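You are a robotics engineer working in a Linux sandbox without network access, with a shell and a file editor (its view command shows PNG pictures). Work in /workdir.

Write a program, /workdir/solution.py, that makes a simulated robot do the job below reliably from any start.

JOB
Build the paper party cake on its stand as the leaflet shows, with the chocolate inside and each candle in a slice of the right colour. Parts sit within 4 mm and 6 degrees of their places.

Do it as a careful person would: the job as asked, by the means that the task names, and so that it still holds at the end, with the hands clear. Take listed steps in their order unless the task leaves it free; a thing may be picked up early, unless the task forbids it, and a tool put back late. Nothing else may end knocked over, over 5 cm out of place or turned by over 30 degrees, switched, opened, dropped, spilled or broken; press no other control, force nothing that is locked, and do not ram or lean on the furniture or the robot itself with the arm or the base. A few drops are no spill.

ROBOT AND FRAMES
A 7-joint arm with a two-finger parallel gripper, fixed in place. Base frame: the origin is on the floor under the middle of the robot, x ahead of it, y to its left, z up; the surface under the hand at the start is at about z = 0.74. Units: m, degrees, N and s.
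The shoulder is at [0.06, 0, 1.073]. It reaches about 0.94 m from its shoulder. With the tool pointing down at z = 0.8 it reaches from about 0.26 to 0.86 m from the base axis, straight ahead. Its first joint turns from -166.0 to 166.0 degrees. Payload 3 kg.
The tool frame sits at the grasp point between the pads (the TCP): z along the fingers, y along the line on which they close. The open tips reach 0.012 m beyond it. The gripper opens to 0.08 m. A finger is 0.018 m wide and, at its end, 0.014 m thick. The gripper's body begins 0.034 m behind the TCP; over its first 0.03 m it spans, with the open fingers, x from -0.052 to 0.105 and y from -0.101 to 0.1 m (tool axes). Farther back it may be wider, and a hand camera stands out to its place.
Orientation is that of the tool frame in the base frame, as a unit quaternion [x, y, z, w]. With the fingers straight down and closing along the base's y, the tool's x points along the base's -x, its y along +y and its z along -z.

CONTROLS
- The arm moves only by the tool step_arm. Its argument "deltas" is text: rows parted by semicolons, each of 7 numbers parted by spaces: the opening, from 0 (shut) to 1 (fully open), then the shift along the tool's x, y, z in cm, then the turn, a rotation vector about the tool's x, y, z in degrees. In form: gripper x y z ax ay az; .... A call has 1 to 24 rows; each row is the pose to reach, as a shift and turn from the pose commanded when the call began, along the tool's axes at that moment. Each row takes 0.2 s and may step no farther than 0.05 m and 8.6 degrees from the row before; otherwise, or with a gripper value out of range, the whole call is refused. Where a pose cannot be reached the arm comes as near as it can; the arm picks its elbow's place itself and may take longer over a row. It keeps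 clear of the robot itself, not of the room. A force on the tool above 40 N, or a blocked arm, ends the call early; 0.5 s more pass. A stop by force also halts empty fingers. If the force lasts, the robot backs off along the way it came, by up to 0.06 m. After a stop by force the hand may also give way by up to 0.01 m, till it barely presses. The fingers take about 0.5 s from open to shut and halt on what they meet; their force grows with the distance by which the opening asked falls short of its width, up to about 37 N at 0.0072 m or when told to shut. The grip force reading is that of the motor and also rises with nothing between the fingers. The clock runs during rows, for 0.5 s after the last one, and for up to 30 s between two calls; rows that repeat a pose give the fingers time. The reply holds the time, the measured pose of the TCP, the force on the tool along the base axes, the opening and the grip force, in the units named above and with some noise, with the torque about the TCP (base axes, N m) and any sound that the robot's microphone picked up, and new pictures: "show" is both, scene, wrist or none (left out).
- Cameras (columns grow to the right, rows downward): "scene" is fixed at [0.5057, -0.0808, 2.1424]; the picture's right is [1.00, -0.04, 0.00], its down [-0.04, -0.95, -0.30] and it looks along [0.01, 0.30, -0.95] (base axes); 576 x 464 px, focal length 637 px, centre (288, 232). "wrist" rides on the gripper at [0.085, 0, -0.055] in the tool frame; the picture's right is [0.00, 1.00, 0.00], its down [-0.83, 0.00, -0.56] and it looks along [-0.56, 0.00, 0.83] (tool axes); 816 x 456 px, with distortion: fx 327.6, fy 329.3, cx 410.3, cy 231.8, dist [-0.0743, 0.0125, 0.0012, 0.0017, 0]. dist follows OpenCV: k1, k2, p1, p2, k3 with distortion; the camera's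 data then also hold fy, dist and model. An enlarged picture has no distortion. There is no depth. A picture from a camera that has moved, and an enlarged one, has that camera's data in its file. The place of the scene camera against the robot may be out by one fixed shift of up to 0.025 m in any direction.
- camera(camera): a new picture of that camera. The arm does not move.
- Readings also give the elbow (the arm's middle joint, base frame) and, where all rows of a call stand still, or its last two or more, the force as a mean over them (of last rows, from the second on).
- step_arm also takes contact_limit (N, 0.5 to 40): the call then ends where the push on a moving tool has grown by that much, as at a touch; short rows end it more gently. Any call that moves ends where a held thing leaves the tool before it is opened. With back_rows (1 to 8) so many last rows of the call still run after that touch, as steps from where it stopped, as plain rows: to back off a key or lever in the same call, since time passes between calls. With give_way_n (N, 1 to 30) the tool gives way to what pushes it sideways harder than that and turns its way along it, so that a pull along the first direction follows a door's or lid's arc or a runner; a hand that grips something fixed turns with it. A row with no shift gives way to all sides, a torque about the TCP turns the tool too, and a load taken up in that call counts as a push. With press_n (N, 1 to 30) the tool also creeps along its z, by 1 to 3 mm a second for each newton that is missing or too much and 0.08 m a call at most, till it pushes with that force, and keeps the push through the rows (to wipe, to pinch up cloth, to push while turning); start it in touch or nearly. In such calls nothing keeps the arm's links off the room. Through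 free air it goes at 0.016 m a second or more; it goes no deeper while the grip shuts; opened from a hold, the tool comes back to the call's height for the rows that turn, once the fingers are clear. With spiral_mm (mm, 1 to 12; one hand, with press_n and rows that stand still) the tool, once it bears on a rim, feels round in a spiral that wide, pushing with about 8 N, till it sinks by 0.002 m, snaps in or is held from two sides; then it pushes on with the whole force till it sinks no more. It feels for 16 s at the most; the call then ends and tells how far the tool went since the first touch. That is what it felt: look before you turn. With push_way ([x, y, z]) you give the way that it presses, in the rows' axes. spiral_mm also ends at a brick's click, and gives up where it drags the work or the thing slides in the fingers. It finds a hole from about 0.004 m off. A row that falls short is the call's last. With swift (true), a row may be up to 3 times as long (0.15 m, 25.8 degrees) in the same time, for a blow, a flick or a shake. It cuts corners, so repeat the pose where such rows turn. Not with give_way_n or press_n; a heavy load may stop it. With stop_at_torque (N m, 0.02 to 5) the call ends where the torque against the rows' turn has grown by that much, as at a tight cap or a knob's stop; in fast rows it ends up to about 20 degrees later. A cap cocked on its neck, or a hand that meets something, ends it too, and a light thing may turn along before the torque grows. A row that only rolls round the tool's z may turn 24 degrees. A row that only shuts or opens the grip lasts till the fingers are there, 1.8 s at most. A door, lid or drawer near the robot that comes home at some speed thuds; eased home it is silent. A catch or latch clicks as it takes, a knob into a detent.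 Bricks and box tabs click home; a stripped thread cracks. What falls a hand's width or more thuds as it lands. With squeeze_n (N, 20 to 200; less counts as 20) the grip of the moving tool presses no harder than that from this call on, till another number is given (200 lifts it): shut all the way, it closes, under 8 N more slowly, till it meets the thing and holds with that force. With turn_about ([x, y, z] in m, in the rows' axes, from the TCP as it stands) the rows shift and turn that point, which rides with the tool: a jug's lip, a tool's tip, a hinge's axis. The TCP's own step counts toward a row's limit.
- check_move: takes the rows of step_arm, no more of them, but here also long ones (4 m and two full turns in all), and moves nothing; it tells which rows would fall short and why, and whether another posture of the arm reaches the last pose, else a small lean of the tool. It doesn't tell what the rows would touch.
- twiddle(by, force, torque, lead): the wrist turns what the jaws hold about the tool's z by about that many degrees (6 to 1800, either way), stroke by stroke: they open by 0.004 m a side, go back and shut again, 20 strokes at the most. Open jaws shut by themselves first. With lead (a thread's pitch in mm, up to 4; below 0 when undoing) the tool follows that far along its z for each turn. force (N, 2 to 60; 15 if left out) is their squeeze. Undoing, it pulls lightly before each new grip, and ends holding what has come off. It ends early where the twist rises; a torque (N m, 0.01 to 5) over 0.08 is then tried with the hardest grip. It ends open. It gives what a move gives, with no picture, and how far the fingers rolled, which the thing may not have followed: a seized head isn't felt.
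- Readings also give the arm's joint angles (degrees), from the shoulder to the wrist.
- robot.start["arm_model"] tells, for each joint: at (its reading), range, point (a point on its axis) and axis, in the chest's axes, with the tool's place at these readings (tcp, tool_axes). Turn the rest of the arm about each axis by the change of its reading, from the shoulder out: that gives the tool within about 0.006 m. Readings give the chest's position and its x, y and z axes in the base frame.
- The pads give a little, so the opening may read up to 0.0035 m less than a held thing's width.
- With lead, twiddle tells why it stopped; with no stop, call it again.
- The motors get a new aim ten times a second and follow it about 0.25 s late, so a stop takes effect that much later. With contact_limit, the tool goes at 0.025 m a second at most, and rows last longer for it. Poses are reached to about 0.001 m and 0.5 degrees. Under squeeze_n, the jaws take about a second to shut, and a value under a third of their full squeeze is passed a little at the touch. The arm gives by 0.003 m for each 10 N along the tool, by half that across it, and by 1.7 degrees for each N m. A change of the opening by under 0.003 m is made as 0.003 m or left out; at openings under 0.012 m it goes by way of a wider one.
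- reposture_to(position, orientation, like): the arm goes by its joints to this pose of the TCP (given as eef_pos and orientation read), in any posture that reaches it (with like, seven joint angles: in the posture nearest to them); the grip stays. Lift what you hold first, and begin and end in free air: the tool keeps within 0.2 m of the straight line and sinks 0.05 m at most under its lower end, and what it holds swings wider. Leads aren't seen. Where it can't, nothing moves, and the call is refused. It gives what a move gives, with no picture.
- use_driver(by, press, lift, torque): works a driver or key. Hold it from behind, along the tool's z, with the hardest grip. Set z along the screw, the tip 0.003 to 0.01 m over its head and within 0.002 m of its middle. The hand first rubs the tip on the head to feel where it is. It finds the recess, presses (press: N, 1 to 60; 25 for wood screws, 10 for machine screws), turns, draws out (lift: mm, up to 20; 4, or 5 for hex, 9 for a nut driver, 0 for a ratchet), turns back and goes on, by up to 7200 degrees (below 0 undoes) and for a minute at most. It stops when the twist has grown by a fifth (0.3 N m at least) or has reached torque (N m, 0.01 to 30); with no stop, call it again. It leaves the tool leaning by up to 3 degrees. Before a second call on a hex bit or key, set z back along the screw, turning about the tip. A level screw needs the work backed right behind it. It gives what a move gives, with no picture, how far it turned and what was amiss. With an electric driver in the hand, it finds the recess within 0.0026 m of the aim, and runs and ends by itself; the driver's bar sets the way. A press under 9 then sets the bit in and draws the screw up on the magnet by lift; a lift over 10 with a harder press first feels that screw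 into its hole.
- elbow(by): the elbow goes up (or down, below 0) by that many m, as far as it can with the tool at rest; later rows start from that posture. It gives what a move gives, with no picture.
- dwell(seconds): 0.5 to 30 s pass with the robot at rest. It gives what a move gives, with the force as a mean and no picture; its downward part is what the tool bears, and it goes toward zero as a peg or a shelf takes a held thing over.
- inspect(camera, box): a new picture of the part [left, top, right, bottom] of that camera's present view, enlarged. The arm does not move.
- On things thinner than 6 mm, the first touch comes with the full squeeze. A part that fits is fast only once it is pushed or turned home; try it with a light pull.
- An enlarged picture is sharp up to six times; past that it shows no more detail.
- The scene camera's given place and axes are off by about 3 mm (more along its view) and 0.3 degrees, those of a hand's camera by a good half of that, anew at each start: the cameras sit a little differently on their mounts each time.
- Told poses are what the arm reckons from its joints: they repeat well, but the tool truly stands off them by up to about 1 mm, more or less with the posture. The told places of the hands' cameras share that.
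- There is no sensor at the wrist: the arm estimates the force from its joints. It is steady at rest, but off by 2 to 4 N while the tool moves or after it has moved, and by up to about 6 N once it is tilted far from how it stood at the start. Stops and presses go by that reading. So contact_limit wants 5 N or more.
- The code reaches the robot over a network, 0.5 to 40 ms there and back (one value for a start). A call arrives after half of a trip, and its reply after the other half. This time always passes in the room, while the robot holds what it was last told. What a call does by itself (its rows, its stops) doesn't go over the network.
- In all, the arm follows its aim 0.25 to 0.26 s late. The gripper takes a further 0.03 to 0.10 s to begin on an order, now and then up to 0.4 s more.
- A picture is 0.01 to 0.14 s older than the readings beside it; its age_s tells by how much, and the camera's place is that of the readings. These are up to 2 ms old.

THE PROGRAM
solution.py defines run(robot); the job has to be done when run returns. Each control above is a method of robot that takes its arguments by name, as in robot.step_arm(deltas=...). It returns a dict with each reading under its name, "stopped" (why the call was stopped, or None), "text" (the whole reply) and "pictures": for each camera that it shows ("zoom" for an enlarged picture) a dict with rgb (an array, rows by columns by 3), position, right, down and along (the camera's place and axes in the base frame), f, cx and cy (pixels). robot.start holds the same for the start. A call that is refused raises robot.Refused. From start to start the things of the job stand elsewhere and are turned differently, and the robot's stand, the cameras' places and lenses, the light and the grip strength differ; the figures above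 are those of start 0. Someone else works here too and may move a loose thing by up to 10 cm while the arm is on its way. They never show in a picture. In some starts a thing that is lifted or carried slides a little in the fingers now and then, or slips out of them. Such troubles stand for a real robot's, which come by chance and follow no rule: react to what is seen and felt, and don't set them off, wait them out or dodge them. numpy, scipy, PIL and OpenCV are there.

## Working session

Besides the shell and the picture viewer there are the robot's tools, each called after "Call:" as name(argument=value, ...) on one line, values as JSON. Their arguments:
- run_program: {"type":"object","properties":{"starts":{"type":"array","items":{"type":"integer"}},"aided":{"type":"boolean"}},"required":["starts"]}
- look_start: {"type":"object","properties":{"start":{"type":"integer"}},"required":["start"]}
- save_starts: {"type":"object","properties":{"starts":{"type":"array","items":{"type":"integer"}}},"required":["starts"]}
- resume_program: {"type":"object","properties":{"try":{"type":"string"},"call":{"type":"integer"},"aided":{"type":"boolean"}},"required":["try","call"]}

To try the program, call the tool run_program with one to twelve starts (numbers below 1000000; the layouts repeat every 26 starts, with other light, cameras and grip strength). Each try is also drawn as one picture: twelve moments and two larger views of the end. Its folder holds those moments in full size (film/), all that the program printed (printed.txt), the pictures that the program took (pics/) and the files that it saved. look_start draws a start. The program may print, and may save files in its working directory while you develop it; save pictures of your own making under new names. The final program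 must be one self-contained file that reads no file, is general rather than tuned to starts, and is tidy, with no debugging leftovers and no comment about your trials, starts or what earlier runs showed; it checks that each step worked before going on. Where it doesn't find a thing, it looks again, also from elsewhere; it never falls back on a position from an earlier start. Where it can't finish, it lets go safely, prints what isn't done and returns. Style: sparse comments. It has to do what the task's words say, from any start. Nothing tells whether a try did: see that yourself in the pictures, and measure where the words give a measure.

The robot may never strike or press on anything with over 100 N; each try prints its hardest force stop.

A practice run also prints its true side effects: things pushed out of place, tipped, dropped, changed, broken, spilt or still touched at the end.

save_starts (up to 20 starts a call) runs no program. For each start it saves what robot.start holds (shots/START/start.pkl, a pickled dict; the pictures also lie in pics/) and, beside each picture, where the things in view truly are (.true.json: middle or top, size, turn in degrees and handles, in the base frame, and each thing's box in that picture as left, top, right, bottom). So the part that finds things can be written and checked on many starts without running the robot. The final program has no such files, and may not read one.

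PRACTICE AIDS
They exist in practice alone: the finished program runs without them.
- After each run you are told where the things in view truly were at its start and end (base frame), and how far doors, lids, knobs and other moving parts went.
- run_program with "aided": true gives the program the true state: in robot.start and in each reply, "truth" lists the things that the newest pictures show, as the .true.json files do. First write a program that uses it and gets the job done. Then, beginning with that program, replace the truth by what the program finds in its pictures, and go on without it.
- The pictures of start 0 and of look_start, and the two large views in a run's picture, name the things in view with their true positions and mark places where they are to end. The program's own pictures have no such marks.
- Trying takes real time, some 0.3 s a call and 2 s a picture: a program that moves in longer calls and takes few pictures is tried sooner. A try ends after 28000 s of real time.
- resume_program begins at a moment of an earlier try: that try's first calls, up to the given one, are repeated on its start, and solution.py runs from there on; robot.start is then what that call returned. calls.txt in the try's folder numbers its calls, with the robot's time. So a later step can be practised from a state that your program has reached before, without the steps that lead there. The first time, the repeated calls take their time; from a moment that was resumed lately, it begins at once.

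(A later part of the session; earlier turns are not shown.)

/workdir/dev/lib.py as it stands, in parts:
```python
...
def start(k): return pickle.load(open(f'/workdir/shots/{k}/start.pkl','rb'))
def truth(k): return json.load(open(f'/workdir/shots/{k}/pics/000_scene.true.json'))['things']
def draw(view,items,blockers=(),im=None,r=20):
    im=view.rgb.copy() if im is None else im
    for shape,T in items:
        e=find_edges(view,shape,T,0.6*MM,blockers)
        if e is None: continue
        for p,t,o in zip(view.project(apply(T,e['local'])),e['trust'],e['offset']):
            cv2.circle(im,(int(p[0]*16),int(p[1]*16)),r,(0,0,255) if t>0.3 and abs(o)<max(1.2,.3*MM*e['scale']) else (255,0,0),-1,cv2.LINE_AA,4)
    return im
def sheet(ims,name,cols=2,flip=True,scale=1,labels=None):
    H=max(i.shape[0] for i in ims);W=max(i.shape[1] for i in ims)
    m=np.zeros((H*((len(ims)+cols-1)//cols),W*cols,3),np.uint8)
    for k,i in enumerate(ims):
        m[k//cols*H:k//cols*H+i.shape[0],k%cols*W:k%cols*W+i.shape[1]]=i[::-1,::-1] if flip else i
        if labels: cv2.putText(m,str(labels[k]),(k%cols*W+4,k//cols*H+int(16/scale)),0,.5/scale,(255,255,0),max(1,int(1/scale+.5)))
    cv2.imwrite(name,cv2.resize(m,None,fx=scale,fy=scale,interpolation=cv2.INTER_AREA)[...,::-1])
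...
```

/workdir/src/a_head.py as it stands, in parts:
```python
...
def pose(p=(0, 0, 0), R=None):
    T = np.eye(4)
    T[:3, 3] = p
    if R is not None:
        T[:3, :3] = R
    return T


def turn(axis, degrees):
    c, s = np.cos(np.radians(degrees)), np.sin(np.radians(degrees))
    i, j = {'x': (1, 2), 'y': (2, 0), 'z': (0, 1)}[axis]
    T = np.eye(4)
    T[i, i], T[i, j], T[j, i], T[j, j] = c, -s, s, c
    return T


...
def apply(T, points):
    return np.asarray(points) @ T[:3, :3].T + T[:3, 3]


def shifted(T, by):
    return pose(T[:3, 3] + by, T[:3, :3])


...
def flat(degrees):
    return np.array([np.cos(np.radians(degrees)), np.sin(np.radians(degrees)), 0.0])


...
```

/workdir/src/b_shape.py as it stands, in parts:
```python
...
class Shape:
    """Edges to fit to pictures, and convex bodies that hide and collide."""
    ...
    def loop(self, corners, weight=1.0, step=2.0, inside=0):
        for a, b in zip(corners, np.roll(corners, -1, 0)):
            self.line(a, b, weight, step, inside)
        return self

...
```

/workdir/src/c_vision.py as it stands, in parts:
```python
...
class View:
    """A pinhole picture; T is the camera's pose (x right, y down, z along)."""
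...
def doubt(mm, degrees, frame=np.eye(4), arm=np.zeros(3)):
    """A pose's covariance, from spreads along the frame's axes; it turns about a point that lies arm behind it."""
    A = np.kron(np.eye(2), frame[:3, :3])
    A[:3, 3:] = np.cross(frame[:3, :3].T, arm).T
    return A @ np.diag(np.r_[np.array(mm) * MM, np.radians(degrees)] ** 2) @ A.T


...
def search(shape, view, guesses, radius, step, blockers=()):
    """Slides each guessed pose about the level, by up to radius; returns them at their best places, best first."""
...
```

View /tmp/m0.png

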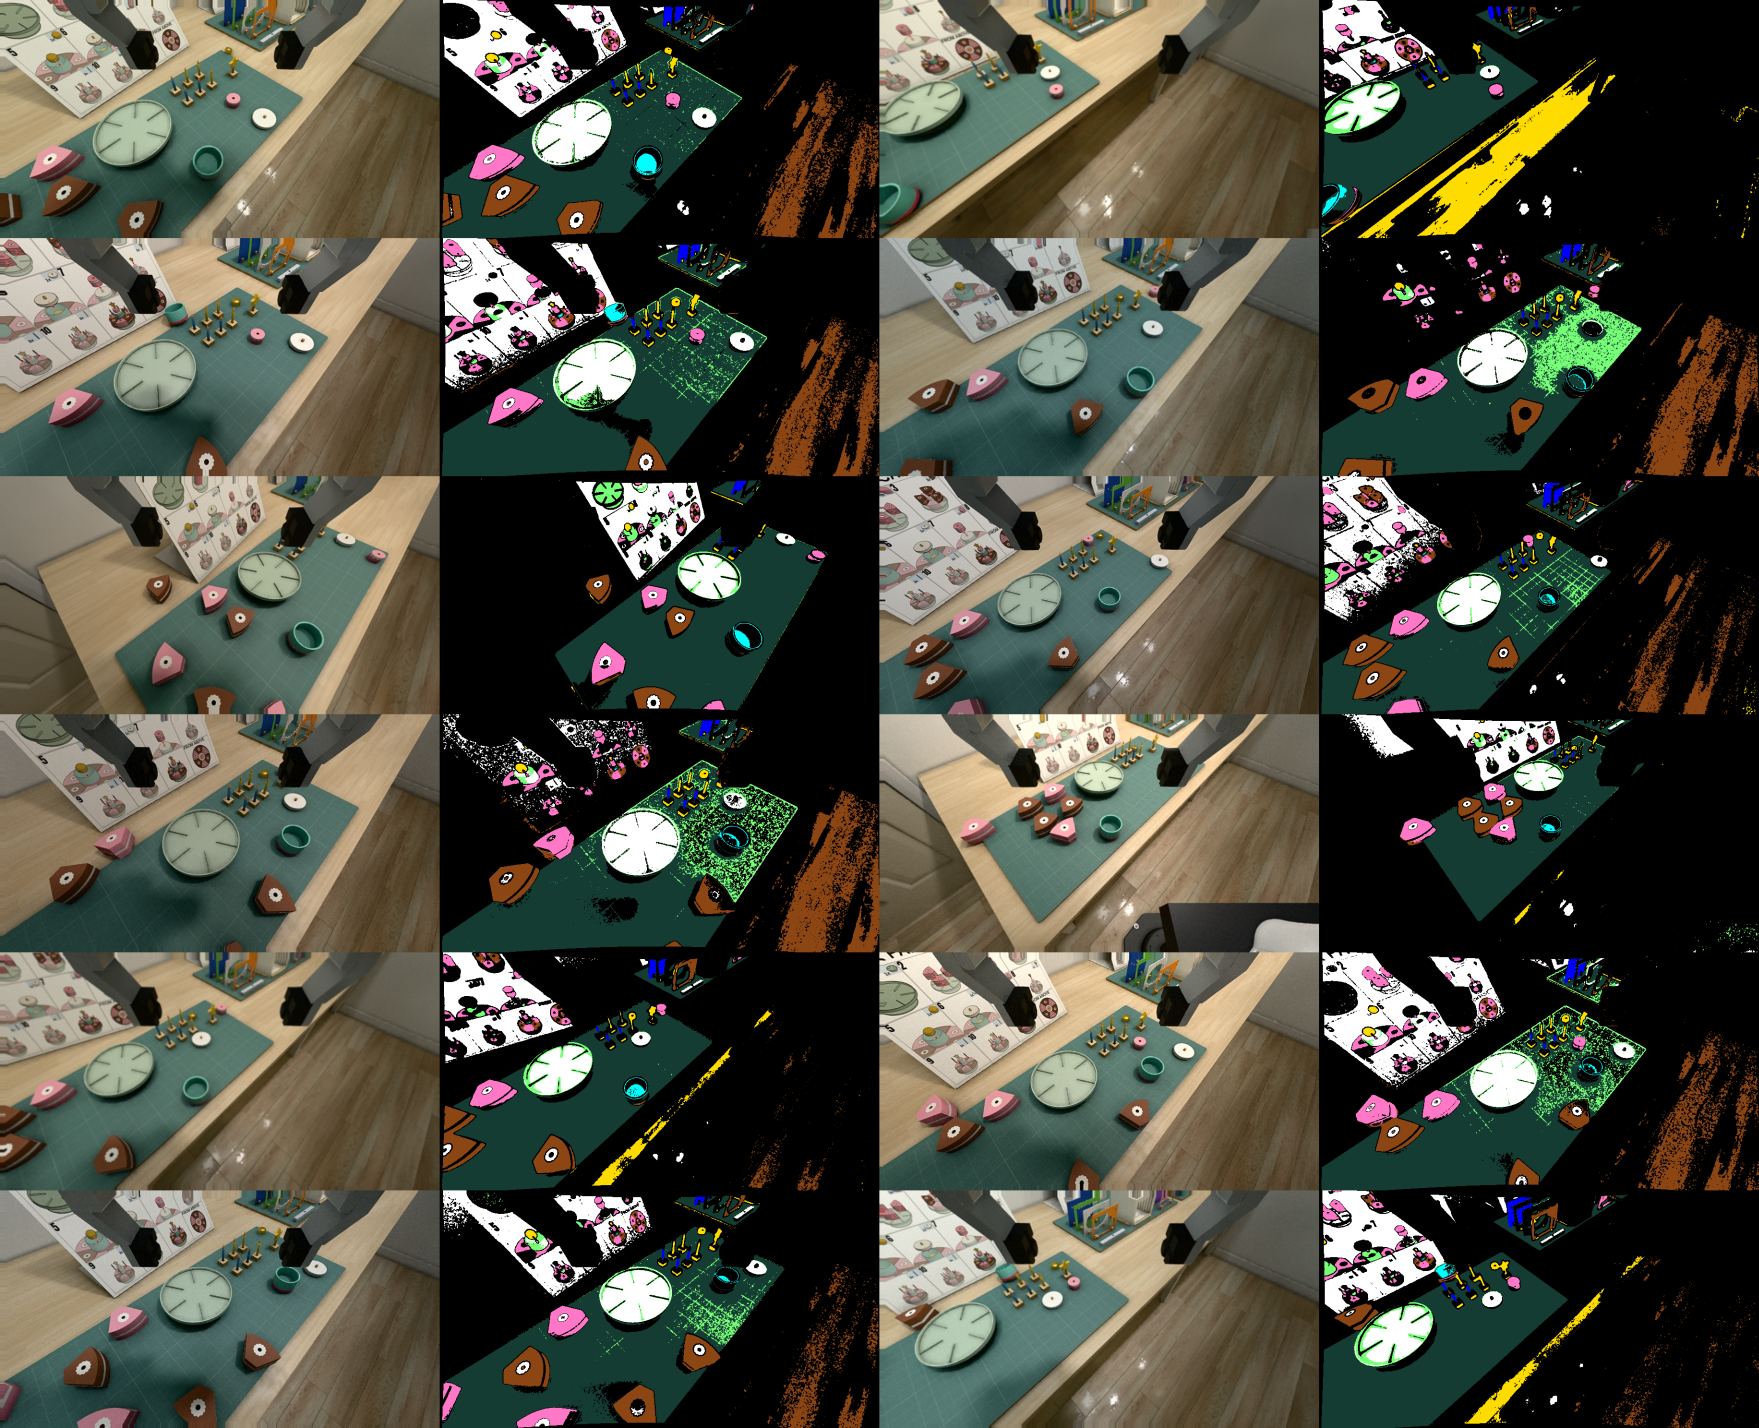

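```bash
cd /workdir && cat > /tmp/t3.py <<'E'
exec(open('/workdir/dev/lib.py').read())
from scipy.optimize import minimize
ims=[]
for k in (0,3,6,9,17,18):
    s=start(k); v=View(s['pictures']['scene'])
    c=np.array([t['centre'] for t in truth(k) if t['name']=='paper candle'])
    yaw=-45
    F=turn('z',yaw); F[:3,3]=c.mean(0)-apply(F,[.190,.0275,0]); F[2,3]=.7495
    # scene shift from the stand
    T0=F@pose([0,0,PLATE])
    T=search(STAND,v,[T0],.04,.002)[0]; T,g=fit(STAND,v,T,doubt((5,5,1),(.3,.3,1)),reaches=(4,3,2))
    v.T=shifted(v.T,T0[:3,3]-T[:3,3])
    best=[]
    for W,L,lean in itertools.product((400,420,440),(280,297,315),(15,20,25,30)):
        sh=Shape(); rise=flat(90-lean)[[2,0,1]]; l,r=np.array([(-W/2,0,0),(W/2,0,0)]); sh.loop([l,r,r+rise*L,l+rise*L],step=6,inside=1)
        if not best: G=search(sh,v,[F@pose([.06,.19,-.009])@turn('z',a) for a in range(-40,41,3)],.13,.006)[0]
        T,g2=fit(sh,v,G,doubt((30,30,2),(.1,.1,5)),reaches=(30,20,12,8,5,3))
        best.append((round(g2,2),W,L,lean,sh,T))
    best.sort(key=lambda b:-b[0]); print(k,round(g,2),[b[:4] for b in best[:4]],(inv(F)@best[0][5])[:3,3])
    ims.append(draw(v,[best[0][4:]]))
sheet(ims,'/tmp/m0.png',3,flip=False)
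E
time python3 /tmp/t3.py
```

```text
0 0.74 [(np.float64(0.81), 400, 315, 25), (np.float64(0.79), 420, 315, 25), (np.float64(0.78), 420, 280, 30), (np.float64(0.78), 420, 297, 30)] [ 0.131  0.195 -0.004]
3 0.55 [(np.float64(0.53), 420, 280, 20), (np.float64(0.5), 420, 297, 15), (np.float64(0.49), 420, 280, 15), (np.float64(0.48), 440, 280, 15)] [-0.023  0.244 -0.009]
6 0.87 [(np.float64(0.47), 400, 280, 15), (np.float64(0.45), 420, 280, 15), (np.float64(0.39), 440, 280, 15), (np.float64(0.31), 420, 280, 30)] [ 0.013  0.24  -0.008]
9 0.93 [(np.float64(0.56), 400, 315, 30), (np.float64(0.56), 420, 315, 30), (np.float64(0.55), 440, 315, 30), (np.float64(0.54), 420, 280, 30)] [ 0.104  0.119 -0.006]
17 0.88 [(np.float64(0.98), 420, 297, 30), (np.float64(0.84), 400, 297, 30), (np.float64(0.74), 420, 280, 30), (np.float64(0.74), 420, 297, 25)] [-0.003  0.217  0.004]
18 0.83 [(np.float64(0.89), 420, 297, 30), (np.float64(0.77), 420, 280, 30), (np.float64(0.7), 420, 315, 25), (np.float64(0.69), 400, 297, 30)] [ 0.074  0.173 -0.001]
real	0m3.749s
user	0m3.379s
sys	0m0.187s
```

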